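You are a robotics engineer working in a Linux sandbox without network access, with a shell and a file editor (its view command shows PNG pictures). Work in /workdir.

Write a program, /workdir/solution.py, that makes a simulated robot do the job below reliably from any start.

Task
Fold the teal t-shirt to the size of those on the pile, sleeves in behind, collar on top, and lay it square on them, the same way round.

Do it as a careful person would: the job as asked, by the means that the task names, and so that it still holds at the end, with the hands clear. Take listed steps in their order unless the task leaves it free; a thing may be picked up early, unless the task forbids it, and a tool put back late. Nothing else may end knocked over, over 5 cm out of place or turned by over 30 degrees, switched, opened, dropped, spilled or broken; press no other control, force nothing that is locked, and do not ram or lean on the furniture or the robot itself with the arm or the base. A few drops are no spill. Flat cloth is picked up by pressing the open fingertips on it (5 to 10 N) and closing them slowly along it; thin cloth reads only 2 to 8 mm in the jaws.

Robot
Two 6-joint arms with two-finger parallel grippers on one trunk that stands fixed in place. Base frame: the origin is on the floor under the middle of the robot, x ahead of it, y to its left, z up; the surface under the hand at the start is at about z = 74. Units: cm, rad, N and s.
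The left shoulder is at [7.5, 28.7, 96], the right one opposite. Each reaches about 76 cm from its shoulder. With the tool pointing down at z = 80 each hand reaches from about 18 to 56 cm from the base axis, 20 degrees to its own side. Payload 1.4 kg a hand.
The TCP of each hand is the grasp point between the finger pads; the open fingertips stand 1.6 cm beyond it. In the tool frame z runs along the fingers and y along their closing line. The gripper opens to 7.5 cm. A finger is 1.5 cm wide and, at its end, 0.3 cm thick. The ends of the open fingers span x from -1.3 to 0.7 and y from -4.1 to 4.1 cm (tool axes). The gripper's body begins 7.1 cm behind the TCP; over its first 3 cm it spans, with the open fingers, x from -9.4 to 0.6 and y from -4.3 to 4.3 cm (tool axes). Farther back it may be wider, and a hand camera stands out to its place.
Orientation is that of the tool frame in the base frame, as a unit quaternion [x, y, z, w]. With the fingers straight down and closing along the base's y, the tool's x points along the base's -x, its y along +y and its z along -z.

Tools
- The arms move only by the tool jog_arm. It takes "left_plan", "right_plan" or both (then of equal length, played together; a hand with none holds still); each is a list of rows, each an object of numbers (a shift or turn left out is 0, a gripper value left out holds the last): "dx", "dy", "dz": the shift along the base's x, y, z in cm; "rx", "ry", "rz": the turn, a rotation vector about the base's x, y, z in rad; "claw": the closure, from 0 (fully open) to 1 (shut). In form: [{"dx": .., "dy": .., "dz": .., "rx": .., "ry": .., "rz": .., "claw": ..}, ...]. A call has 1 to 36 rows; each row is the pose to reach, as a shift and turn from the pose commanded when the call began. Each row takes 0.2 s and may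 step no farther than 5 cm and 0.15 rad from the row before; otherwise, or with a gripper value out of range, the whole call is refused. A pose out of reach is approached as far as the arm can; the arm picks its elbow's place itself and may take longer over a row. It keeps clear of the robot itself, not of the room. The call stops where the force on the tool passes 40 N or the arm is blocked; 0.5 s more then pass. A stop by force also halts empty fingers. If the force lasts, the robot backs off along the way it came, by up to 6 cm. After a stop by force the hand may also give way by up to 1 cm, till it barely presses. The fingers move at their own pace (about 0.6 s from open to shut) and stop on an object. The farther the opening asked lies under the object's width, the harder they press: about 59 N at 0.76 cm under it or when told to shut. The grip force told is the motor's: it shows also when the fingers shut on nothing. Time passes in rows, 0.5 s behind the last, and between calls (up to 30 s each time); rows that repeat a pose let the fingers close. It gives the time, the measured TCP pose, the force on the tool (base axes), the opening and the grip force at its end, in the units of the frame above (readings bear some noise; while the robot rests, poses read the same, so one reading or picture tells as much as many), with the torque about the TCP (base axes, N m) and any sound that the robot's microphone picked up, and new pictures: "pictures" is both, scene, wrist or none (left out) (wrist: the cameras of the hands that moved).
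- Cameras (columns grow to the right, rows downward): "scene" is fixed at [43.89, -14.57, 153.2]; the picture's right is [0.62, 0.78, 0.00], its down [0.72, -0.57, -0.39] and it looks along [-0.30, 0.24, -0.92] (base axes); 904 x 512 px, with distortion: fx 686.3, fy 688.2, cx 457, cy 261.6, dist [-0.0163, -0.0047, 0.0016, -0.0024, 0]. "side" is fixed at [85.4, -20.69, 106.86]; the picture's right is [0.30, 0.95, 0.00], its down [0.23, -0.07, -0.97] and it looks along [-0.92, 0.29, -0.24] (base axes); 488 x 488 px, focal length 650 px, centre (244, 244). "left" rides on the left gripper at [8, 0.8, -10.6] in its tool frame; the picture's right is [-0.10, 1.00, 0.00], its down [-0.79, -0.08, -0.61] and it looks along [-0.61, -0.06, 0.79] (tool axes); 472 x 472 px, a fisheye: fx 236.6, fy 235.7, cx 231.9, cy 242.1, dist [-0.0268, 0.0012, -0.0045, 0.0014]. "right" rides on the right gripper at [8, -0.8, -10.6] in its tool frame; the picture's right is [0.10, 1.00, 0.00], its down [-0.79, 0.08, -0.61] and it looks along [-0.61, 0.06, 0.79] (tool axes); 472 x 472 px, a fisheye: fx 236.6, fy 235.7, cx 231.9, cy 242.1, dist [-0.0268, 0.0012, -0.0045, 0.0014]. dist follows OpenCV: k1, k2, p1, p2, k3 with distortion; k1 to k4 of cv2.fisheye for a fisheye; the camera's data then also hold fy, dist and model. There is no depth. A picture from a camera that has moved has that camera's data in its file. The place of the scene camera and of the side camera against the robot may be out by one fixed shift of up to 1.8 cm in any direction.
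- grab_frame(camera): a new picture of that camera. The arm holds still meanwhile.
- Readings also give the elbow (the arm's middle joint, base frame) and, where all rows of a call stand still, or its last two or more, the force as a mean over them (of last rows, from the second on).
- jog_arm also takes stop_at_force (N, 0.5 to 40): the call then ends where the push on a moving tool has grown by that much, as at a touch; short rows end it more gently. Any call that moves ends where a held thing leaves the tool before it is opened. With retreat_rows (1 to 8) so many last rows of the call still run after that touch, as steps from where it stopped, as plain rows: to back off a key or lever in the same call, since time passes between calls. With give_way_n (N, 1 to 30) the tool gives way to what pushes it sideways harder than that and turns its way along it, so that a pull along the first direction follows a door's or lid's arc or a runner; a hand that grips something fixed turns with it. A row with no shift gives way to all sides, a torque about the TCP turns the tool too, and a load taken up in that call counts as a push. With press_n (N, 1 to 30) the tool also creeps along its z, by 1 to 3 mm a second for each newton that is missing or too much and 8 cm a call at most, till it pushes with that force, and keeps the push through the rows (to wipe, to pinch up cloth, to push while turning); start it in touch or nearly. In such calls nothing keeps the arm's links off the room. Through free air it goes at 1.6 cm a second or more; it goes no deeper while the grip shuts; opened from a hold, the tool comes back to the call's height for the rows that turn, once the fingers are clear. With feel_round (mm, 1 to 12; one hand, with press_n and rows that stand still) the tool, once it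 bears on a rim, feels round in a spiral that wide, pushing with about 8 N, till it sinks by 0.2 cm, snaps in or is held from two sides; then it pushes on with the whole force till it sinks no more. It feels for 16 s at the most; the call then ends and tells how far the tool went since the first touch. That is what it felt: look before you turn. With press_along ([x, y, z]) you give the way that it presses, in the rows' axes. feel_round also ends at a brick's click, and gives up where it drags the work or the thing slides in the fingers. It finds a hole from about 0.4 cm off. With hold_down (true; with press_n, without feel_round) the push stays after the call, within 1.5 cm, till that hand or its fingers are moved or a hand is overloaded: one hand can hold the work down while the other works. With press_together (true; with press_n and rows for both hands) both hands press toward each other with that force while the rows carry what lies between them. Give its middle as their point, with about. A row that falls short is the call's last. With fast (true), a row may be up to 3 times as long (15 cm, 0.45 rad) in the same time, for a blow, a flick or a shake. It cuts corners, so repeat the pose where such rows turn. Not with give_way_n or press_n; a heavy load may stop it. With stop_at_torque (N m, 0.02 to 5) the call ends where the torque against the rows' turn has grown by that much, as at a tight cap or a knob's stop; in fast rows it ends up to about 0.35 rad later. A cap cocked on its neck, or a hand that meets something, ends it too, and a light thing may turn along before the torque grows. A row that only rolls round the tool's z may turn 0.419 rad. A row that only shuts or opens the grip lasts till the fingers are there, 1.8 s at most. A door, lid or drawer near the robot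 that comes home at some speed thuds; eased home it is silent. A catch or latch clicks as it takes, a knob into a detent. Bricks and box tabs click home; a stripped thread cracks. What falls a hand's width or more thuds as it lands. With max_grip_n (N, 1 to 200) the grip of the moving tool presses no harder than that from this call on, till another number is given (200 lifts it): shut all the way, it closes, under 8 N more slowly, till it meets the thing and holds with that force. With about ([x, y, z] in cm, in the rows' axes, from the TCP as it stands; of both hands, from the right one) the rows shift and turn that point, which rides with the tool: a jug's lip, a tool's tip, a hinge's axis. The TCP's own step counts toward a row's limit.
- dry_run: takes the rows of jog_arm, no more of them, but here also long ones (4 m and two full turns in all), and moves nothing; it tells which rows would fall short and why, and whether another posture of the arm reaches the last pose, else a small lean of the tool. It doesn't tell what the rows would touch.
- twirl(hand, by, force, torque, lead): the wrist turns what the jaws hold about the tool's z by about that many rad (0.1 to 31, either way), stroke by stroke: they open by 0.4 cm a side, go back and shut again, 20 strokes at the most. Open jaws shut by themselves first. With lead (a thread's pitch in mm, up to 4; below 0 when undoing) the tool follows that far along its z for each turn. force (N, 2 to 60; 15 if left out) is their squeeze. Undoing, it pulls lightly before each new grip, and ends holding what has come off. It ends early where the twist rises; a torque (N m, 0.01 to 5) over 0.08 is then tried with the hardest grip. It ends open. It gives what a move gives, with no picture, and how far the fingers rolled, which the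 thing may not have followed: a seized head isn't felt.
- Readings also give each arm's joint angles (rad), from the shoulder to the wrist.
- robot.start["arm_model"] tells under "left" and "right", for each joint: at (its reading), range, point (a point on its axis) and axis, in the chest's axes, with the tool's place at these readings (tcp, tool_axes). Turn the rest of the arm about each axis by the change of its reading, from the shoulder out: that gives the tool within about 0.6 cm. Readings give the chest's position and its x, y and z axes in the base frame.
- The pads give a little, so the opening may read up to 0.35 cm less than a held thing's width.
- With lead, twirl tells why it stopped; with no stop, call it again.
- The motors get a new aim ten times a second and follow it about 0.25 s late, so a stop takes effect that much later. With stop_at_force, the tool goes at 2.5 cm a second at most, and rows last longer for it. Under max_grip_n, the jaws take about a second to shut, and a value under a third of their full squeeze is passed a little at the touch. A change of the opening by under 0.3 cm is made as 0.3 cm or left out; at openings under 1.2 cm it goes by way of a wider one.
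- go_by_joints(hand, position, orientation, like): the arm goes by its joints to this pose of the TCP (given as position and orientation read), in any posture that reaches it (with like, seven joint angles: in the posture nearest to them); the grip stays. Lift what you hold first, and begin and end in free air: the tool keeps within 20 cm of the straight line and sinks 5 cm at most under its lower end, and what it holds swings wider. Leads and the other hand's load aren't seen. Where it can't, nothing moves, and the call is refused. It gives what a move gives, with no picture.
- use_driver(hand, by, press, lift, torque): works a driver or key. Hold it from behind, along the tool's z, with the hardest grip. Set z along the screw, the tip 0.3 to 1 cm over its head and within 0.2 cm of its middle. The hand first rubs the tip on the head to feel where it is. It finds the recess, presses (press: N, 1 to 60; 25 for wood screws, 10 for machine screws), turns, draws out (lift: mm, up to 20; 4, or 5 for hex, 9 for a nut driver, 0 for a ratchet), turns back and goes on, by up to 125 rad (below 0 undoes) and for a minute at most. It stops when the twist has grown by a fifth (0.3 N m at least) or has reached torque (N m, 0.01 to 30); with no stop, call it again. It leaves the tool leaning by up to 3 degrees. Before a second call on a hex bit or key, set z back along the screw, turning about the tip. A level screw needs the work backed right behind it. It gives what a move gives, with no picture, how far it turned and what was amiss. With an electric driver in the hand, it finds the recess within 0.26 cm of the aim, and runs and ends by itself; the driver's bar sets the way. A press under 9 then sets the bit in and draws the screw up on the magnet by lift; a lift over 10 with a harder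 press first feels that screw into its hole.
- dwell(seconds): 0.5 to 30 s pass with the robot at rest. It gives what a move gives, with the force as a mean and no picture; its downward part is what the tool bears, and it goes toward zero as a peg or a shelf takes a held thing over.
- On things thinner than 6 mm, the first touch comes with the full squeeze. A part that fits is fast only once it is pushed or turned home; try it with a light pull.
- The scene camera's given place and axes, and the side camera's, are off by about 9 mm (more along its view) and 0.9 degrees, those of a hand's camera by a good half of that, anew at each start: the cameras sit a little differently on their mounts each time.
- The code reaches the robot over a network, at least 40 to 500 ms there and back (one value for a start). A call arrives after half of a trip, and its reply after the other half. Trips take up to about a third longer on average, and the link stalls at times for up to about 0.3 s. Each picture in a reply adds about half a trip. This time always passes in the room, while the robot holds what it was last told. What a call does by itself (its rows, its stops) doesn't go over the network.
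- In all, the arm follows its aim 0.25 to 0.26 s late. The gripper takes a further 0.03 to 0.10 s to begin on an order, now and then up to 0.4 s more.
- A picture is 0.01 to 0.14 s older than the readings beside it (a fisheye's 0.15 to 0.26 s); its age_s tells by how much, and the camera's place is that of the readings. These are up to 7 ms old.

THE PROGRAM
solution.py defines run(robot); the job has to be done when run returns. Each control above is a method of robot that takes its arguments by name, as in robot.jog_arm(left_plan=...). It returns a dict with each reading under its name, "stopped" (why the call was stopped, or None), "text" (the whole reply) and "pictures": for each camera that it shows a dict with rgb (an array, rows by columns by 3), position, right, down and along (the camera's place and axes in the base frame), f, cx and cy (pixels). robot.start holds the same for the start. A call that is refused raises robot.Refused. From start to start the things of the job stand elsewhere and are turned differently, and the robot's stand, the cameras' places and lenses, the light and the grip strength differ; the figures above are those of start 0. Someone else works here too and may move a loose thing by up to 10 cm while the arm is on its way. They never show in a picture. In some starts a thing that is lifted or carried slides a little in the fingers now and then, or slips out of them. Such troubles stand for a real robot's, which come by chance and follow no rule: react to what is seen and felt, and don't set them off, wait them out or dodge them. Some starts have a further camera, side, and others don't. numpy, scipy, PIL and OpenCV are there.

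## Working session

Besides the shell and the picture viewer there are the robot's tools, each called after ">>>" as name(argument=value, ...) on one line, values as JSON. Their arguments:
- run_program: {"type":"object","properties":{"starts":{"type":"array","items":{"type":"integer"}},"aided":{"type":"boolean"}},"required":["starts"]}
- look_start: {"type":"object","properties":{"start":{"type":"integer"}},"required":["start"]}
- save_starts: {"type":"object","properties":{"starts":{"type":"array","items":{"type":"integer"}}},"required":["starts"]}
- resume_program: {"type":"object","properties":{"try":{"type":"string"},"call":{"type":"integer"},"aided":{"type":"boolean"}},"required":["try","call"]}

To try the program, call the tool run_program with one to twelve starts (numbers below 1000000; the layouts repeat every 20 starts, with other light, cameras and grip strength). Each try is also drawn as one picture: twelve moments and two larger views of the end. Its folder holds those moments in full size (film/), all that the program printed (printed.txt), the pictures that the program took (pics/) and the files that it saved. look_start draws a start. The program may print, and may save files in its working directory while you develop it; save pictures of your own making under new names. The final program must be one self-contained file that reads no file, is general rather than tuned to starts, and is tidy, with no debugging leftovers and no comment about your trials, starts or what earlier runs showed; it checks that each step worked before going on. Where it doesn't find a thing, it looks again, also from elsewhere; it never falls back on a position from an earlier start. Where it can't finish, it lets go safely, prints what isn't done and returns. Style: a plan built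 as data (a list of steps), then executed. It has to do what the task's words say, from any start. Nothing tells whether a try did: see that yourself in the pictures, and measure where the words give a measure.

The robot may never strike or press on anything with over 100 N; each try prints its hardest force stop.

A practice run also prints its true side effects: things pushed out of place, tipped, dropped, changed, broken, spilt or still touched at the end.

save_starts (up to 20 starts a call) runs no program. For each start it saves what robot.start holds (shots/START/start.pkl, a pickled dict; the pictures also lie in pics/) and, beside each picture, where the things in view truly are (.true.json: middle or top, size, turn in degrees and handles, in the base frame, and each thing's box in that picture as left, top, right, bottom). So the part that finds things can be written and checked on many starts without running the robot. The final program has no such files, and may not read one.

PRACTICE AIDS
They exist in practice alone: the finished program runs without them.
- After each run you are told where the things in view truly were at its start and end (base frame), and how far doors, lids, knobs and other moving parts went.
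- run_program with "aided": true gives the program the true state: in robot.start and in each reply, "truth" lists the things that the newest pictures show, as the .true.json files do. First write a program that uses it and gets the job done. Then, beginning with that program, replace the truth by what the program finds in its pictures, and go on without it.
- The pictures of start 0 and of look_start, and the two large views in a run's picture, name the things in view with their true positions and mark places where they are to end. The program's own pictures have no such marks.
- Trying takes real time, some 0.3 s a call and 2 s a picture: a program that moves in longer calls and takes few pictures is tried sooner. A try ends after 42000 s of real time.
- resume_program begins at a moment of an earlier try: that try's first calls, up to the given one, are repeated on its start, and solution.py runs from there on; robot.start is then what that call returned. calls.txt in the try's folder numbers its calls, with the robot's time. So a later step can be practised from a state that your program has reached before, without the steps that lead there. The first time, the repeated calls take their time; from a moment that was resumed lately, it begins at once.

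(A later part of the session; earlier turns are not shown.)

```bash
cd /workdir; cat src/c_arm.py src/d_shape.py
```

```text
# ------------------------------------------------------------------ arms

class Goal(NamedTuple):
    """Where the point between the fingertips is to be, and what the hand does there."""
    tip: np.ndarray
    tool: np.ndarray
    opening: float
    force: np.ndarray = np.zeros(3)     # N, that the hand puts on what it touches

    def moved(self, shift, **changes):
        return self._replace(tip=self.tip + shift, **changes)


def pointing(yaw, lean=0.0, heading=None):
    """The tool's axes. At yaw 0 the fingers close along y; they lean out toward the heading."""
    hinge = at(toward((yaw if heading is None else heading) - 90), 0)
    return turn_matrix(np.radians(lean) * hinge) @ turn_matrix([0, 0, np.radians(yaw)]) @ np.diag([-1.0, 1, -1])


def between(first, second, part):
    turn = turn_matrix(part * turn_vector(second.tool @ first.tool.T))
    return Goal(first.tip + part * (second.tip - first.tip), turn @ first.tool,
                second.opening, first.force + part * (second.force - first.force))


def short_of(pose, before, gap):
    """The TCP and the tool's axes so many cm short of a pose, on the way from the one before."""
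    part = min(gap / (np.linalg.norm(before[0] - pose[0]) + 1e-6), 1)
    return pose[0] + part * (before[0] - pose[0]), turn_matrix(part * turn_vector(before[1] @ pose[1].T)) @ pose[1]


class Arm:
    """One arm: its kinematics, its joints' friction and what its camera tells of its readings' errors."""

    JOINTS = [0, 1, 3, 4, 5, 6]
    LAG_UP = np.array([0.005, 0.021, 0.014, 0.027, 0.019, 0.02])     # rad that a joint trails its aim
    LAG_DOWN = np.array([0.005, 0.030, 0.021, 0.027, 0.019, 0.02])
    STIFFNESS = np.array([8000, 8000, 8000, 1000, 1000, 1000])       # N cm / rad
    BENT = 1.05                                                      # rad; a straighter elbow is not accurate
    OFF_JOINTS = [0, 3, 4, 5]                                        # whose readings may be off
    ERROR_SPREAD = np.radians([0.4, 3.0, 1.5, 2.5, 0.5, 0.5])        # of these, and of the camera's tilt
    DROOP = 0.04                                                     # rad that the wrist gives under a level tool

    def __init__(self, name, start):
        self.name = name
        model = {key: np.array(value, float) for key, value in start["arm_model"][name].items()}
        chest, axes = np.array(start["chest position"], float), np.array(start["chest axes"], float)
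        self.zero, self.limits = model["at"][self.JOINTS], model["range"][self.JOINTS] + [0.012, -0.012]
        self.limits[2, 0] = 0.36                                     # never a straight elbow
        self.points = chest + model["point"][self.JOINTS] @ axes
        self.axes = np.array([unit(axis) for axis in model["axis"][self.JOINTS] @ axes])
        self.home = chest + model["tcp"] @ axes, Rotation.from_matrix((model["tool_axes"] @ axes).T).as_matrix()
        self.mounts, self.tilts, self.errors, self.zeroed = [], [], np.zeros(6), np.zeros((3, 6))
        self.ahead = self.solve(Goal(at(self.points[0] + [30, 0, 0], TABLE + 10), pointing(0), 0), self.zero)[0]
        self.zeroed = self.forward(self.ahead)[2]
        self.read(start)
        self.rest()

    def read(self, reply):
        self.tcp = np.array(reply[self.name + "_position"], float)
        self.tool = Rotation.from_quat(reply[self.name + "_orientation"]).as_matrix()
        self.opening = float(reply[self.name + "_grip_width"])
        self.force = np.array(reply[self.name + "_wrist_force"], float)
        self.joints = np.array(reply[self.name + "_joint angles"], float)[self.JOINTS]

    def rest(self):
        """Take it that the arm aims at where it stands."""
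        self.aim, self.lag = (self.tcp, self.tool), np.zeros(6)
        self.goal = Goal(*self.truly(self.joints)[:2], 0.0 if self.opening < 1 else self.opening)

    def miss(self):
        """How far the fingertips are from their goal."""
        return self.truly(self.joints)[0] - self.goal.tip

    def take_stock(self):
        """In free air: if the hand stands off its goal, the robot's aim is another than was taken."""
        if np.linalg.norm(self.miss()) > 1.2:
            self.aim = self.forward(self.joints + self.lag)[:2]

    def forward(self, joints):
        """The TCP, the tool's axes, and how both go with each joint."""
        turn, shift, points, axes = np.eye(3), np.zeros(3), [], []
        for point, axis, angle in zip(self.points, self.axes, joints - self.zero):
            points.append(turn @ point + shift)
            axes.append(turn @ axis)
            turn = turn @ turn_matrix(axis * angle)
            shift = points[-1] - turn @ point
        tcp = turn @ self.home[0] + shift
        return tcp, turn @ self.home[1], np.cross(axes, tcp - points).T, np.array(axes).T

    def truly(self, joints):
        """As forward, but for the fingertips and with the errors of the readings put right.

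        The wrist's errors turn the tool; they also shift it, except where the arm points straight ahead.
        """
        tcp, tool, moves, turns = self.forward(joints)
        lean = tool[:2, 2] @ unit((tcp - self.points[0])[:2])
        tcp = tcp + (moves - self.zeroed)[:, 3:] @ self.errors[1:4] + moves[:, 3] * self.DROOP * lean
        tool = turn_matrix(turns[:, self.OFF_JOINTS] @ self.errors[:4]) @ tool
        return tcp + TIP * tool[:, 2], tool, moves, turns

    def solve(self, goal, joints):
        """The joint readings at which the hand is truly at the goal, and by how many cm and degrees it misses."""
        low, high = self.limits[:, 0] + self.LAG_DOWN, self.limits[:, 1] - self.LAG_UP
        for _ in range(40):
            tip, tool, moves, turns = self.truly(joints)
            miss = np.r_[goal.tip - tip, 5 * turn_vector(goal.tool @ tool.T)]
            rates = np.vstack([moves, 5 * turns])
            step = np.linalg.solve(rates.T @ rates + 0.3 * np.eye(6), rates.T @ miss)
            rates[:, ((joints <= low) & (step < 0)) | ((joints >= high) & (step > 0))] = 0
            step = np.linalg.solve(rates.T @ rates + 0.3 * np.eye(6), rates.T @ miss)
            joints = np.clip(joints + step * min(1, 0.3 / (np.abs(step).max() + 1e-9)), low, high)
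            if np.abs(step).max() < 3e-4:
                break
        return joints, np.linalg.norm(miss[:3]), np.degrees(np.linalg.norm(miss[3:]) / 5)

    def reachable(self, goal):
        joints, miss, twist = self.solve(goal, self.ahead)
        if miss > 0.2 or twist > 1.5 or joints[2] < 0.7 * self.BENT:
            raise OutOfReach(f"the {self.name} hand cannot reach {np.round(goal.tip)}")
        return goal

    def upright(self, tip, yaw, opening, lean=0):
        """A goal with level fingertips, turned and leaning no more than it takes to reach the place."""
        out = bearing(tip - self.points[0])
        way = np.sign((out - yaw + 180) % 360 - 180)
        for more, turn in sorted(((more, turn) for more in range(0, 41 - lean, 4) for turn in range(0, 41, 10)),
                                 key=lambda pair: pair[0] + 0.8 * pair[1]):
            goal = Goal(tip, pointing(yaw + way * turn, lean + more), opening)
            joints, miss, twist = self.solve(goal, self.ahead)
            if miss < 0.2 and twist < 1.5 and joints[2] > self.BENT:
                return goal
        raise OutOfReach(f"the {self.name} hand cannot reach {np.round(tip)}")

    def leaning(self, tip, yaw, least=0, most=45, heading=None):
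        """A goal for shut fingers, leaning (out from the shoulder) no more than it takes to reach the place."""
        out, joints = bearing(tip - self.points[0]) if heading is None else heading, self.ahead
        for lean in range(int(least), most + 1, 5):
            goal = Goal(tip, pointing(yaw, lean, out), 0.0)
            joints, miss, twist = self.solve(goal, joints)
            if miss < 0.2 and twist < 1.5 and joints[2] > self.BENT - lean / 130:
                return goal
        raise OutOfReach(f"the {self.name} hand cannot reach {np.round(tip)}")

    def aims(self, goals):
        """The poses to command, so that the soft, sticking joints bring the hand through these goals.

        Also gives by how much the joints trail their aim at the end.
        """
        joints, moved, lag, result = self.joints, self.joints, self.lag, []
        for goal in goals:
            joints = self.solve(goal, joints)[0]
            going = np.abs(joints - moved) > 0.003
            lag = np.where(going, np.where(joints > moved, self.LAG_UP, -self.LAG_DOWN), lag)
            moved = np.where(going, joints, moved)
            press = goal.force @ self.forward(joints)[2] / self.STIFFNESS
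            result.append((*self.forward(np.clip(joints + lag + press, *self.limits.T))[:2], goal.opening))
        return result, lag

    def plan(self, aims):
        """Aims as the rows of a call."""
        return [dict(zip(("dx", "dy", "dz", "rx", "ry", "rz", "claw"), map(float, (
            *(tcp - self.aim[0]), *turn_vector(tool @ self.aim[1].T), np.clip(1 - opening / OPEN, 0, 1)))))
            for tcp, tool, opening in aims]

    def view(self, picture, strict=False):
        """The picture with its true pose; it also improves what is known of the arm's errors.

        If strict, gives None where the room's edges do not agree with the pose.
        """
        view = View(picture, self.tcp, self.tool, self.opening)
        mount = view.mount() if self.opening > 3 else None
        if mount is not None:
            self.mounts.append(mount)
        _, tool, _, turns = self.forward(self.joints)
        rates = np.c_[turns[:, self.OFF_JOINTS], tool[:, :2]]
        tilt, doubt = view.tilt(np.zeros(3), 3.5)
        if strict and len(self.tilts) > 1 and (np.abs(tilt - rates @ self.errors) > np.radians(1.6) + 2 * doubt).any():
            return None
        self.tilts.append((rates, tilt, doubt))
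        design, seen, doubt = (np.concatenate(part) for part in zip(*self.tilts))
        doubt = np.radians(0.3) + 2 * doubt
        for tolerance in (99, 3, 1.5, 1.5):
            weight = doubt ** -2 / (1 + ((design @ self.errors - seen) / (tolerance * doubt)) ** 2)
            self.errors = np.linalg.solve((design.T * weight) @ design + np.diag(self.ERROR_SPREAD ** -2),
                                          (design.T * weight) @ seen)
        mount = np.median(self.mounts, 0) if self.mounts else (view.place - view.tcp) @ view.tool
        tip, true_tool = self.truly(self.joints)[:2]
        shift = tip - TIP * true_tool[:, 2] - self.forward(self.joints)[0]
        view.put_right(shift, view.tilt(rates @ self.errors, 0.3)[0], mount)
        return view


class Hands:
    """Moves both arms along paths of goals."""

    def __init__(self, robot):
        self.robot = robot
        self.arms = {name: Arm(name, robot.start) for name in HANDS}

    def __getitem__(self, name):
        return self.arms[name]

    def in_steps(self, paths, last, step, turn):
        """The paths from these goals on, the hands in step, by about so many cm and rad at a time."""
        fine, last = {name: [] for name in paths}, dict(last)
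        for goals in zip(*paths.values()):
            count = max(max(np.linalg.norm(goal.tip - last[name].tip) / step,
                            np.linalg.norm(turn_vector(goal.tool @ last[name].tool.T)) / turn, 1)
                        for name, goal in zip(paths, goals))
            count = int(np.ceil(count - 0.05))
            for name, goal in zip(paths, goals):
                fine[name] += [between(last[name], goal, (i + 1) / count) for i in range(count)]
                last[name] = goal
        return fine

    def move(self, paths, step=3.5, wait=0):
        """Go through the goals of each path, by about `step` cm a row."""
        fine = self.in_steps(paths, {name: self[name].goal for name in paths}, step, 0.115)
        aims, lags = zip(*(self[name].aims(goals + goals[-1:] * wait) for name, goals in fine.items()))
        rows, short = [dict(zip(paths, row)) for row in zip(*aims)], 0
        while rows:
            rows = self.in_rows(rows)
            done, gap = self.jog(rows[:36])
            rows, short = rows[done:], short + (gap > 0)
            if gap > 3 or short > 5:
                raise OutOfReach("a move fell short")
        for (name, goals), lag in zip(paths.items(), lags):
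            self[name].goal, self[name].lag = goals[-1], lag

    def in_rows(self, aims):
        """The rows of (TCP, tool, opening) for each hand, with no step longer than the robot takes."""
        last, rows = {name: self[name].aim for name in aims[0]}, []
        for row in aims:
            steps = {name: (tcp - last[name][0], turn_vector(tool @ last[name][1].T), opening)
                     for name, (tcp, tool, opening) in row.items()}
            count = 1 + int(max(max(np.linalg.norm(shift) / 4.95, np.linalg.norm(turn) / 0.147)
                                for shift, turn, _ in steps.values()))
            for part in np.arange(1, count + 1) / count:
                rows.append({name: (last[name][0] + part * shift, turn_matrix(part * turn) @ last[name][1], opening)
                             for name, (shift, turn, opening) in steps.items()})
            last = row
        return rows

    def jog(self, rows):
        """One call. Gives how many rows it took, and by how many cm the last of them fell short."""
        plans = {name + "_plan": self[name].plan([row[name] for row in rows]) for name in rows[0]}
        try:
            reply = self.robot.jog_arm(**plans)
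        except self.robot.Refused as refusal:
            raise Trouble(f"a move was refused: {refusal}") from refusal
        short = re.findall(r"(left|right) hand out of reach.*?\(row (\d+):.*?short by ([\d.]+) cm", reply["text"])
        short and note("short", text=[line for line in reply["text"].splitlines() if "approached" in line])
        done = max((int(row) for _, row, _ in short), default=len(rows))
        gaps = {name: float(gap) + 0.01 for name, _, gap in short}
        for name, arm in self.arms.items():
            arm.read(reply)
            if name in rows[0] and reply["stopped"]:
                arm.rest()
            elif name in rows[0]:
                arm.aim = short_of(rows[done - 1][name], rows[done - 2][name] if done > 1 else arm.aim,
                                   gaps.get(name, 0))
        if reply["stopped"]:
            raise Trouble(f"a move was stopped: {reply['stopped']}")
        return done, max(gaps.values(), default=0)

    def can_do(self, paths):
        """Whether the arms can go through these goals without meeting each other or the body."""
        fine = self.in_steps(paths, {name: goals[0] for name, goals in paths.items()}, 6.5, 0.4)
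        aims = {name: self[name].aims(goals)[0] for name, goals in fine.items()}
        for first in range(0, min(map(len, aims.values())), 36):
            text = self.robot.dry_run(**{name + "_plan": self[name].plan(aims[name][first:first + 36])
                                         for name in paths})["text"]
            note("dry", text=text[:400])
            if "fall short" in text:
                return False
        return True

    def view(self, name):
        """A picture of that hand's camera, taken when the wrist has come to rest."""
        for strict in (True, True, False):
            view = self[name].view(self.robot.grab_frame(camera=name)["pictures"][name], strict)
            if view:
                return view
            note("retake")
            reply = self.robot.dwell(seconds=0.5)
            for arm in self.arms.values():
                arm.read(reply)


# ------------------------------------------------------------------ shapes

class Frame(NamedTuple):
    """Flat coordinates on a garment: s runs along the angle, t to the right of it."""
    origin: np.ndarray
    angle: float

    def axes(self):
        return np.array([toward(self.angle), toward(self.angle - 90)])

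    def point(self, s, t):
        return self.origin + np.array([s, t]) @ self.axes()

    def local(self, points):
        return (points - self.origin) @ self.axes().T


class Outline:
    """A patch on the map."""

    def __init__(self, contour, mask, seen):
        self.mask = cv2.drawContours(np.zeros(seen.shape, np.uint8), [contour], 0, 1, -1) > 0
        holes = cv2.findContours(np.uint8(self.mask & (mask == 0)), cv2.RETR_EXTERNAL, cv2.CHAIN_APPROX_NONE)[0]
        hole = max(holes, key=cv2.contourArea, default=np.zeros((0, 1, 2), np.int32))
        self.print = MAP_ORIGIN + hole[:, 0] / MAP_SCALE
        self.points = MAP_ORIGIN + contour[:, 0] / MAP_SCALE
        self.area = self.mask.sum() / MAP_SCALE ** 2
        self.centre = MAP_XY[self.mask].mean(0)
        cut_off = cv2.dilate(np.uint8(~seen), np.ones((5, 5)), borderValue=1)[contour[:, 0, 1], contour[:, 0, 0]] > 0
        self.hidden = cut_off.mean()
        self.edge = self.points[~cut_off]

    @classmethod
    def all_of(cls, mask, seen):
        """The patches of the mask, the largest first."""
        mask = cv2.morphologyEx(np.uint8(mask & seen), cv2.MORPH_OPEN, np.ones((3, 3)))
        contours = cv2.findContours(mask, cv2.RETR_EXTERNAL, cv2.CHAIN_APPROX_NONE)[0]
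        return [cls(contour, mask, seen) for contour in sorted(contours, key=cv2.contourArea, reverse=True)
                if cv2.contourArea(contour) > 20 * MAP_SCALE ** 2]

    def hull_sides(self):
        """The straight sides of the convex hull, as pairs of ends, anticlockwise."""
        hull = cv2.approxPolyDP(cv2.convexHull(np.float32(self.points)), 0.45, True)[:, 0].astype(float)
        return list(zip(hull, np.roll(hull, -1, 0)))

    def box(self, angle):
        """The rectangle of the outline, turned about by the angle: its middle as a frame, its length and width."""
        best = None
        for trial in angle + np.arange(-44, 45, 1.0):
            local = Frame(self.centre, trial).local(self.points)
            low, high = np.percentile(local, [4, 96], axis=0)
            misfit = np.minimum(np.abs(np.c_[local - low, local - high]).min(1), 1.5).mean()
            if best is None or misfit < best[0]:
                best = misfit, Frame(Frame(self.centre, trial).point(*(low + high) / 2), trial), *(high - low)
        return best[1:]


def corner(local, s, t):
    """The point that lies farthest in the direction (s, t)."""
    return local[np.argmax(local @ [s, t])]


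def fit_line(points, angle):
    """A frame along the line through most of the points, pointing about along the angle."""
    dx, dy, x, y = cv2.fitLine(np.float32(points), cv2.DIST_HUBER, 0.2, 0.01, 0.01)[:, 0]
    return Frame(np.array([x, y], float), angle + (bearing([dx, dy]) - angle + 90) % 180 - 90)


def free_depth(colours, seen, shirt):
    """From which x to which x the table is clear in front of the robot."""
    colours = cv2.blur(colours, (3, 3)).astype(float) + 4
    tint, light = np.log(colours[..., 0] / colours[..., 2]), colours[..., 1]
    near = cv2.dilate(np.uint8(shirt.mask), np.ones((9, 9))) > 0
    ring = (cv2.dilate(np.uint8(shirt.mask), np.ones((33, 33))) > 0) & ~near & seen
    bare = (np.abs(tint - np.median(tint[ring]) - 0.1) < 0.42) & (light > 0.3 * np.median(light[ring]))
    band = seen & (np.abs(MAP_XY[..., 1]) < 17)
    taken = ((~bare & ~near & band).sum(0) > 0.3 * band.sum(0)) | (band.sum(0) < 40)
    xs = MAP_XY[0, :, 0]
    return (xs[taken & (xs < shirt.centre[0])].max(initial=xs[0]),
            xs[taken & (xs > shirt.centre[0])].min(initial=xs[-1]))


def find_shirt(colours, seen, farthest):
    patches = Outline.all_of(teal(colours, seen) & (MAP_XY[..., 0] < farthest + 3.5), seen)
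    return patches[0] if patches and patches[0].area > 150 else None


def find_pile(colours, seen):
    """The yellow patch that is a rectangle and bears a print."""
    for patch in Outline.all_of(yellowness(colours) > 1, seen):
        if 250 < patch.area < 500 and patch.area > 0.85 * np.prod(cv2.minAreaRect(np.float32(patch.points))[1]):
            if print_on(patch, colours) is not None:
                return patch
    return None


def print_on(patch, colours):
    """The middle of the round, orange print on a yellow patch, or None."""
    inner = cv2.erode(np.uint8(patch.mask), np.ones((13, 13))) > 0
    redness = cv2.GaussianBlur((colours[..., 0] + 1.0) / (colours[..., 1] + 1.0), (0, 0), 1.5)
    for spot in Outline.all_of(redness > np.percentile(redness[inner], [40, 93]).mean(), inner):
        if spot.area > 0.8 * np.pi * cv2.minEnclosingCircle(np.float32(spot.points))[1] ** 2:
            return spot.centre
    return None


def slip_of(view, outline, spot, height):
    """By how much a hand above the spot is truly off from where it is taken to be, against the outline.

    Also gives the share of the edges near the spot that do not agree with the outline.
    """
    colours, seen = view.from_above(height)
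    edge = np.concatenate([patch.edge for patch in Outline.all_of(teal(colours, seen), seen)] + [np.zeros((0, 2))])
    edge = edge[np.linalg.norm(edge - spot[:2], axis=1) < 16][::2]
    if len(edge) < 15:
        return np.zeros(3), 1.0
    known, rays = cKDTree(np.r_[outline.points, outline.print]), (edge - view.place[:2]) / (view.place[2] - spot[2])
    weights = np.exp(-(np.linalg.norm(edge - spot[:2], axis=1) / 12) ** 2)

    def gaps(slip):
        return known.query(edge + slip[:2] + rays * slip[2])[0]

    trials = [np.array([x, y, 0.0]) for x in range(-5, 6) for y in range(-5, 6)]
    guess = min(trials, key=lambda slip: np.minimum(gaps(slip), 1.5) @ weights + 0.2 * np.linalg.norm(slip))
    slip = least_squares(lambda slip: np.r_[weights * gaps(slip), slip * [0.15, 0.15, 0.5]], guess + 0.05,
                         bounds=([-6, -6, -1.5], [6, 6, 1.5]), loss="soft_l1", f_scale=0.25).x
    return slip, float((gaps(slip) > 1.0) @ weights / weights.sum())
```

```bash
cd /workdir; sed -n 1,330p src/e_job.py
```

```text
# ------------------------------------------------------------------ the job

UP = np.array([0, 0, 1.0])
SIDES = {"left": -1, "right": 1}    # on which side of the shirt each hand holds it
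PILE_TOP = TABLE + 4.2
PRESS = 7.0                         # N on the fingertips while they pinch
NOTHING = 0.07                      # fingers shut farther than this hold no cloth
TOLERANCE = 2.5                     # of the folded shirt's size and edges against the pile's

LEFT_PARKED = Goal(np.array([33.0, 36, 93]), pointing(-30, 5), OPEN)
SHIRT_VIEWS = [Goal(np.array([30.0, -3, 101]), pointing(5, 22), OPEN),
               Goal(np.array([36.0, -7, 99]), pointing(22, 22), OPEN),
               Goal(np.array([36.0, -14, 99]), pointing(0, 22), OPEN)]
FOLDED_VIEWS = [Goal(np.array([32.0, -1, 99]), pointing(5, 13), OPEN),
                Goal(np.array([28.0, -8, 101]), pointing(0, 10), OPEN)] + SHIRT_VIEWS
PILE_VIEWS = [Goal(np.array([34.0, -37, 99]), pointing(0, 15), OPEN),
              Goal(np.array([38.0, -30, 100]), pointing(-10, 22), OPEN),
              Goal(np.array([30.0, -44, 100]), pointing(0, 14), OPEN),
              Goal(np.array([30.0, -22, 100]), pointing(0, 14), OPEN)]

# Coming down on the cloth: height, share of the press.
DESCENT = [(2.5, 0), (1.5, 0), (0.8, 0), (0.3, 0), (-0.1, 0), (-0.1, 0.33), (-0.1, 0.67), (-0.1, 1)]
# Letting go, so that the held end falls over forward: how far on, height.
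BRUSH = [(0.5, 0), (1.2, 0), (2.0, 0.2), (3.5, 0.8), (2.5, 9)]
# Laying the shirt out, for the near hem corner and the near shoulder: ahead of the near edge's place, height, lean.
LAYING = {"left": [(18.8, 24, 25), (26.8, 39.5, 50), (26.8, 39.5, 50), (24.8, 31, 40), (6.8, 16.5, 10),
                   (-3.6, 5.4, 0), (-0.45, 3.9, 0), (1.7, 1.8, 0)],
          "right": [(21.1, 23, 25), (29.1, 38.5, 50), (29.1, 38.5, 50), (27.1, 28, 40), (9.1, 11.5, 10),
                    (3.1, 3, 0), (2.4, 2, 0), (2.1, 1.6, 0)]}
HEM_FOLD, SLEEVE_FOLD = 19.8, 19.1      # how far from the near edge the hem and the sleeve are folded over
# Bringing the shoulders over: short of their place, height, share of the turning over, share of the last pose.
OVER = [(24, 17, 0.35, 0), (16.2, 17, 0.57, 0), (7.5, 10, 0.8, 0.2), (2.9, 5, 0.92, 0.8), (0, 2.8, 1, 1)]
LAND_LEAN = {"left": 20, "right": -13}
LAND = {"left": (2.6, 0.9), "right": (1.9, 1.0)}    # of the shoulders: beyond the hem, away from the robot
DRIFT, FOLLOW = 0.0, 0.7
LONGER, ARC, LAST_DRAG, PITCH, DEEPER, RISE, SIDE, EXTRA = -0.7, -0.5, 1.0, -14, 0.0, 0.2, 0.0, 1.4
HOLD = {"left": (1.7, 2.4), "right": (1.9, 2.6)}    # where it is carried: in from the hem's end and its side
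# Ways to carry it, the best first: how much farther in the left hand pinches; how the hands point as they
# lay it down (heading of the left, lean of the right); yaw and lean of each hand as it pinches.
CARRY_WAYS = [(*change, *landing, *hands) for change in ((0, 0), (1.2, 0), (0, 2.5))
              for landing in ((-38, 48), (-55, 32)) for hands in (
    ((-160, 28), (-15, 24)), ((-160, 18), (-15, 24)), ((-170, 20), (-10, 28)), ((-145, 20), (-25, 28)))]
CAMERA_CLEAR = (34.5, 38), (22, 48)     # at these x, a hand that leans farther meets the body with its camera
# Letting go on the pile: forward, outward, height.
SLIP_OUT = [(0.6, 2.2, 0), (0.9, 3.2, 0), (1.2, 4.2, 0.5), (1.2, 4.5, 9)]
SLIP_OPEN = 3.5
AHEAD, ASIDE, ROLL = 0.0, 0.0, {'left': 0, 'right': 5}
GATHERED, TENSION, TWIST = 0.85, 3.0, 0.18
LANDING = [(0.945, 0.97, 0.04, 1), (0.645, 0.83, 0.1, 1), (0.31, 0.62, 0.1, 0.6), (0.09, 0.43, 0.06, 0.3), (0, 0.2, 0, 0.1)]
BACK, RELEASE, NEAREST_HUNG = 4, 2.6, 19.5
SHOULDER, SQUARE_OVER = np.array([1.0, 0.7]), 2.2
PUSH_HEIGHT, PUSH_LEANS = 0.9, [(4,), (15,)]


def require(condition, fault, kind=Trouble):
    if not condition:
        raise kind(fault)


def above(frame):
    """A station from which to look down on a folded shirt."""
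    return Goal(at(np.clip(frame.origin - [5, 0], [28, -46], [40, -10]), 100), pointing(0, 14), OPEN)


def glide(start, end, part):
    """A frame on the arc from one frame to the other."""
    turn, chord = end.angle - start.angle, end.origin - start.origin
    way = np.linalg.norm(chord) * toward(bearing(chord) + (part - 1) * turn / 2)
    return Frame(start.origin + part * way, start.angle + part * turn)


def arch(start, end, rise):
    """Goals from one place over to the other, as high as the cloth in the hand allows."""
    return [between(start, end, part).moved(UP * rise * (1 - abs(2 * part - 1) ** 1.5))
            for part in np.linspace(0, 1, 9)[1:]]


def brushed(path, way, opening=3.5):
    """The path, and then goals that open the fingers and brush the held end over, along the way."""
    return path + [path[-1].moved(at(far * way, high), opening=opening) for far, high in BRUSH]


def crossed(arm, tip, yaw, turned=0.0, more=0.0):
    """A goal for a hand that holds one of two corners side by side: the hands lean past each other.

    The more the corners have turned from lying along x to lying along y, the less that is needed.
    """
    out = (tip - arm.points[0])[:2]
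    if arm.name == "left":
        least = more + np.interp(np.linalg.norm(out), [30, 58], [30, 48 - 10 * turned])
        return arm.leaning(tip, yaw, least, 70, min(bearing(out), -65 - 1.1 * more))
    return arm.leaning(tip, yaw, more + 28 * (1 - turned), 60, 78 + turned * (bearing(out) - 78))


class Job:
    """What is known of the scene, and the steps of the work with their checks."""

    def __init__(self, robot):
        self.hands = Hands(robot)
        for name in HANDS:
            if name in robot.start["pictures"]:
                self.hands[name].view(robot.start["pictures"][name])
        self.room = -np.inf, np.inf     # from which x to which x the table is clear
        self.seen = None                # the last map: its colours, and what of it was in sight
        self.shirt = None               # the shirt's outline
        self.pile = self.size = None    # a frame from the pile's middle toward its collar; its length and width
        self.hem = None                 # a frame from the middle of the hem, before it was covered; its width
        self.home = None                # that frame before the pile was slid
        self.beneath = None             # that frame in the shirt's, once the shirt hides the pile

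    # -------------------------------------------------------------- looking

    def survey(self, what, find, height, stations):
        """Look from one station after another till the whole thing is in sight."""
        colours, seen = np.zeros(MAP_XY.shape[:2] + (3,), np.uint8), np.zeros(MAP_XY.shape[:2], bool)
        found = None
        for station in stations:
            self.hands.move({"left": [LEFT_PARKED], "right": [station]}, step=4.5, wait=1)
            for name in HANDS:
                self.hands[name].take_stock()
            new, sight = self.hands.view("right").from_above(height)
            kept = seen & (bool(found) | ~sight)
            colours, seen = np.where(kept[..., None], colours, new), kept | sight
            found = find(colours, seen)
            if found and found.hidden < 0.01:
                break
        require(found and found.hidden < 0.1, f"the {what} is not in sight")
        self.seen = colours, seen
        return found

    def look_at_shirt(self, height, stations):
        self.shirt = self.survey("shirt", partial(find_shirt, farthest=self.room[1]), height, stations)

    def look_at_pile(self):
        stations = ([above(self.pile)] if self.pile else []) + PILE_VIEWS
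        if self.beneath:
            self.look_at_shirt(PILE_TOP + 0.9, stations)
            box = self.shirt.box(self.pile.angle)[0]
            self.pile = Frame(box.point(*self.beneath.origin), box.angle + self.beneath.angle)
        else:
            outline = self.survey("pile", find_pile, PILE_TOP - 1.2, stations)
            box, *size = outline.box(bearing(outline.centre - print_on(outline, self.seen[0])))
            self.pile, self.size = Frame(box.point(0.6, -0.15), box.angle - 1.3), np.array(size) + [1.2, 0.8]
        note("pile", pile=self.pile, size=self.size)

    def shirt_frame(self):
        """A frame along the shirt's folded near edge, from the collar toward the hem, and the outline in it."""
        s, t = Frame(self.shirt.centre, 90).local(self.shirt.points).T
        edge = fit_line(self.shirt.points[(s > s.min() + 7) & (s < s.max() - 4) & (t < 0)], 90)
        frame = Frame(edge.point(edge.local(self.shirt.points)[:, 0].min(), 0), edge.angle)
        return frame, frame.local(self.shirt.points)

    def collar_end(self):
        """A frame from the foot of the halved shirt's print, and places across it where the chest ends too soon."""
        box = self.shirt.box(90)[0]
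        frame = Frame(box.point(box.local(self.shirt.print)[:, 0].min(), 0), box.angle)
        s, t = frame.local(self.shirt.points).T
        places = np.linspace(-7, 7, 8)
        ends = np.array([s[np.abs(t - place) < 0.8].max(initial=0) for place in places])
        note("collar", ends=ends)
        return frame, places[ends < 13.6]

    # -------------------------------------------------------------- handling

    def first_possible(self, plan, choices, pinching=True):
        """The paths of the first choice that the arms can follow."""
        for choice in choices:
            try:
                paths = plan(*choice)
            except OutOfReach:
                note("unreachable", choice=choice)
                continue
            if self.hands.can_do({name: [path[0].moved(6 * UP), path[0]._replace(force=-PRESS * UP)] * pinching + path
                                  for name, path in paths.items()}):
                note("chosen", choice=choice)
                return paths
        raise OutOfReach("the arms cannot get there together")

    def aim_at(self, grips, height):
        """Look at these places on the shirt from close above. Gives the shift that puts each hand right."""
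        self.hands.move({name: [goal.moved(6 * UP)] for name, goal in grips.items()}, step=4.5, wait=1)
        shifts = {}
        for name, goal in grips.items():
            slip, doubt = slip_of(self.hands.view(name), self.shirt, goal.tip, height)
            note("slip", name=name, slip=slip, doubt=doubt, goal=goal)
            require(doubt < 0.55 and np.linalg.norm(slip[:2]) < 3.5, "the shirt is not where it was seen")
            shifts[name] = at(-slip, 0)
        return shifts

    def pinch(self, grips):
        """Come down from close above till the open fingertips press on the cloth, and shut them."""
        self.hands.move({name: [goal.moved(z * UP, force=-part * PRESS * UP) for z, part in DESCENT]
                         for name, goal in grips.items()}, step=2.0)
        for _ in range(4):
            light = [name for name in grips if self.hands[name].force[2] < PRESS]
            if light:
                self.hands.move({name: [self.hands[name].goal.moved(-0.4 * UP)] for name in light})
        self.hands.move({name: [self.hands[name].goal._replace(opening=0.0)] for name in grips}, wait=1)
        note("held", widths={name: self.hands[name].opening for name in grips})
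        require(all(self.hands[name].opening > NOTHING for name in grips), "the fingers shut on nothing")

    def let_go(self, paths):
        """Open the fingers, and only then follow the paths.

        The hands first stop pulling against each other: if one let go sooner, the other would drag the cloth.
        """
        goals = {name: self.hands[name].goal for name in paths}
        if len(goals) > 1:
            line = at(unit((goals["left"].tip - goals["right"].tip)[:2]), 0)
            gaps = [self.hands[name].miss() @ line for name in HANDS]
            ease = max(gaps[1] - gaps[0], 0) / 2
            goals = {name: goal.moved(SIDES[name] * ease * line, force=0 * UP) for name, goal in goals.items()}
        self.hands.move({name: [goal, goal, goal._replace(opening=paths[name][0].opening)]
                         for name, goal in goals.items()}, wait=1)
        self.hands.move(paths, step=3)

    def handle(self, paths, height, legs, steer=None):
        """Pinch the cloth at the first goal of each path, follow it in legs of (goals, cm a row), and let go.

        Before the last leg, `steer` may give a shift for the rest of the way.
        If the cloth slips or a hand is stopped, what is still held is laid down: where it was, or,
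        in the last leg, where it was to go.
        """
        shifts = self.aim_at({name: path[0] for name, path in paths.items()}, height)
        paths = {name: [goal.moved(shifts[name]) for goal in path] for name, path in paths.items()}
        self.pinch({name: path[0] for name, path in paths.items()})
        done = 1
        for number, (count, step) in enumerate(legs, 1):
            if steer and number == len(legs):
                shift = steer()
                paths = {name: [goal.moved(shift) for goal in path] for name, path in paths.items()}
            try:
                self.hands.move({name: path[done:done + count] for name, path in paths.items()}, step)
            except Trouble:
                self.hands.move({name: path[done + count - 1:] if number == len(legs) else
                                 path[done - 1:0:-1] + [path[0].moved(2 * UP, opening=0.0)]
                                 for name, path in paths.items()})
                raise
            done += count
        self.let_go({name: path[done:] for name, path in paths.items()})

    def clear_hands(self):
        """Open the hands where they are, and lift them."""
        goals = {name: self.hands[name].goal for name in HANDS}
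        goals = {name: goal._replace(opening=max(goal.opening, 3.5), force=0 * UP) for name, goal in goals.items()}
        with suppress(Trouble):
            self.hands.move({name: [goal, goal, goal.moved(UP * max(TABLE + 15 - goal.tip[2], 0))]
                             for name, goal in goals.items()})

    def push_pile(self, end):
        """Push the pile's side with the flat of the right hand's fingers, till its frame is there."""
        arm, start, turn = self.hands["right"], self.pile, end.angle - self.pile.angle
        along, across = Frame(start.origin, start.angle + turn / 2).local(end.origin)
        side, half = -np.sign(across), self.size[1] / 2
        s = np.clip(side * (half * along / across + 90 * np.radians(turn) / abs(across)), -6.2, 6.2)

        def goal(lean, part, gap, z):
            frame = glide(start, end, part)
            tip, out = at(frame.point(s, side * (half + 0.6 + gap)), TABLE + z), frame.angle - 90 * side
            for forward in np.radians(np.arange(0, 41, 2)):
                tool = turn_matrix(forward * at(frame.axes()[1], 0)) @ pointing(out, lean, out + 180)
                opening = 0.8 / max(np.sin(forward), 0.8 / OPEN)    # both fingers have to stay low
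                with suppress(OutOfReach):
                    return arm.reachable(Goal(tip + UP * np.sin(forward) * opening / 2, tool, opening))
            raise OutOfReach("the right hand cannot reach the pile's side")

        stages = [(0, 3, 10), (0, 3, 1.9), (0, 1.5, 1.4)]
        stages += [(part, 0, PUSH_HEIGHT) for part in np.linspace(0, 1, 2 + int(abs(across) / 3))]
        stages += [(1, 2.5, 1.8), (1, 3, 11)]
        path = self.first_possible(lambda lean: {"right": [goal(lean, *stage) for stage in stages]},
                                   PUSH_LEANS, pinching=False)["right"]
        self.home = self.home or start
        note("push", start=start, end=end, s=s, openings=[goal.opening for goal in path])
        self.hands.move({"right": path[:2]}, step=4)
        self.hands.move({"right": path[2:]}, step=1.5)
        self.pile = end

    def slide_pile(self, misfit):
        """Push the pile sideways along arcs, as long as that makes the misfit of its frame much less."""
        for _ in range(3):
            self.look_at_pile()
            origin, angle = self.pile
            ends = [(abs(far) + 0.2 * abs(turn) + 0.3 * abs(drift),
                     Frame(origin + far * toward(angle + turn / 2 + 90 + drift), angle + turn))
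                    for far in range(-28, 29) for drift in range(-10, 11, 5) for turn in range(-60, 61, 4)
                    if abs(far) > 1 and abs(9.5 * np.tan(np.radians(drift)) + 90 * np.radians(turn) / abs(far)) < 9]
            end = min(ends, key=lambda end: end[0] + 8 * misfit(end[1]))[1]
            note("handy", now=self.pile, bad=misfit(self.pile), end=end, then=misfit(end))
            if misfit(self.pile) < misfit(end) + 1.5:
                return
            self.push_pile(end)
        self.look_at_pile()

    # -------------------------------------------------------------- the steps and their checks

    def find_things(self):
        self.look_at_pile()
        self.look_at_shirt(TABLE + 1, SHIRT_VIEWS)
        self.room = free_depth(*self.seen, self.shirt)
        self.hands.view("left")

    def check_found(self):
        require(self.pile and self.shirt, "the shirt or the pile is not in sight")

    def lay_out(self):
        """Lift the shirt by its near shoulder and hem corner; lay it flat, with the near side folded in."""
        first, second = max(self.shirt.hull_sides(), key=lambda side: np.linalg.norm(side[1] - side[0]))
        on_fold = np.abs(Frame(first, bearing(second - first)).local(self.shirt.points)[:, 1]) < 0.8
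        fold = fit_line(self.shirt.points[on_fold], 90)
        local = fold.local(self.shirt.points)
        hem = corner(local[local[:, 0] > local[:, 0].max() - 8], 1, 1)
        require(np.ptp(local[:, 0]) > 36 and hem[1] < 21, "the shirt's near hem corner does not show")
        grips = {"left": (hem - [2.3, 0.6], fold.angle - 185, 4.5),
                 "right": ((local[:, 0].min() + 1.3, 2.3), fold.angle + 2, 5.0)}

        near = np.clip(min(28, self.room[1] - 35), max(26.7, self.room[0] + 3.7), 32)
        pile_side = max(self.pile.point(s * self.size[0] / 2, -self.size[1] / 2)[1] for s in (-1, 1))
        shoulder = np.clip(pile_side + 5.5, -14, -10.5)
        note("place", near=near, shoulder=shoulder, room=self.room)
        paths = {}
        for name, y, way in (("left", shoulder + 38.3, toward(0)), ("right", shoulder, 0.7 * toward(180))):
            spot, yaw, opening = grips[name]
            grip = self.hands[name].upright(at(fold.point(*spot), TABLE + 0.2), yaw, opening)
            paths[name] = brushed([grip, grip.moved(7 * UP, opening=0.0)] + [
                Goal(np.array([near + x, y, TABLE + z]), pointing(90 * SIDES[name], lean, 0), 0.0)
                for x, z, lean in LAYING[name]], way)
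        self.handle(paths, TABLE + 1, [(4, 4.5), (5, 3.5)])

    def check_laid_out(self):
        self.look_at_shirt(TABLE + 0.5, SHIRT_VIEWS)
```

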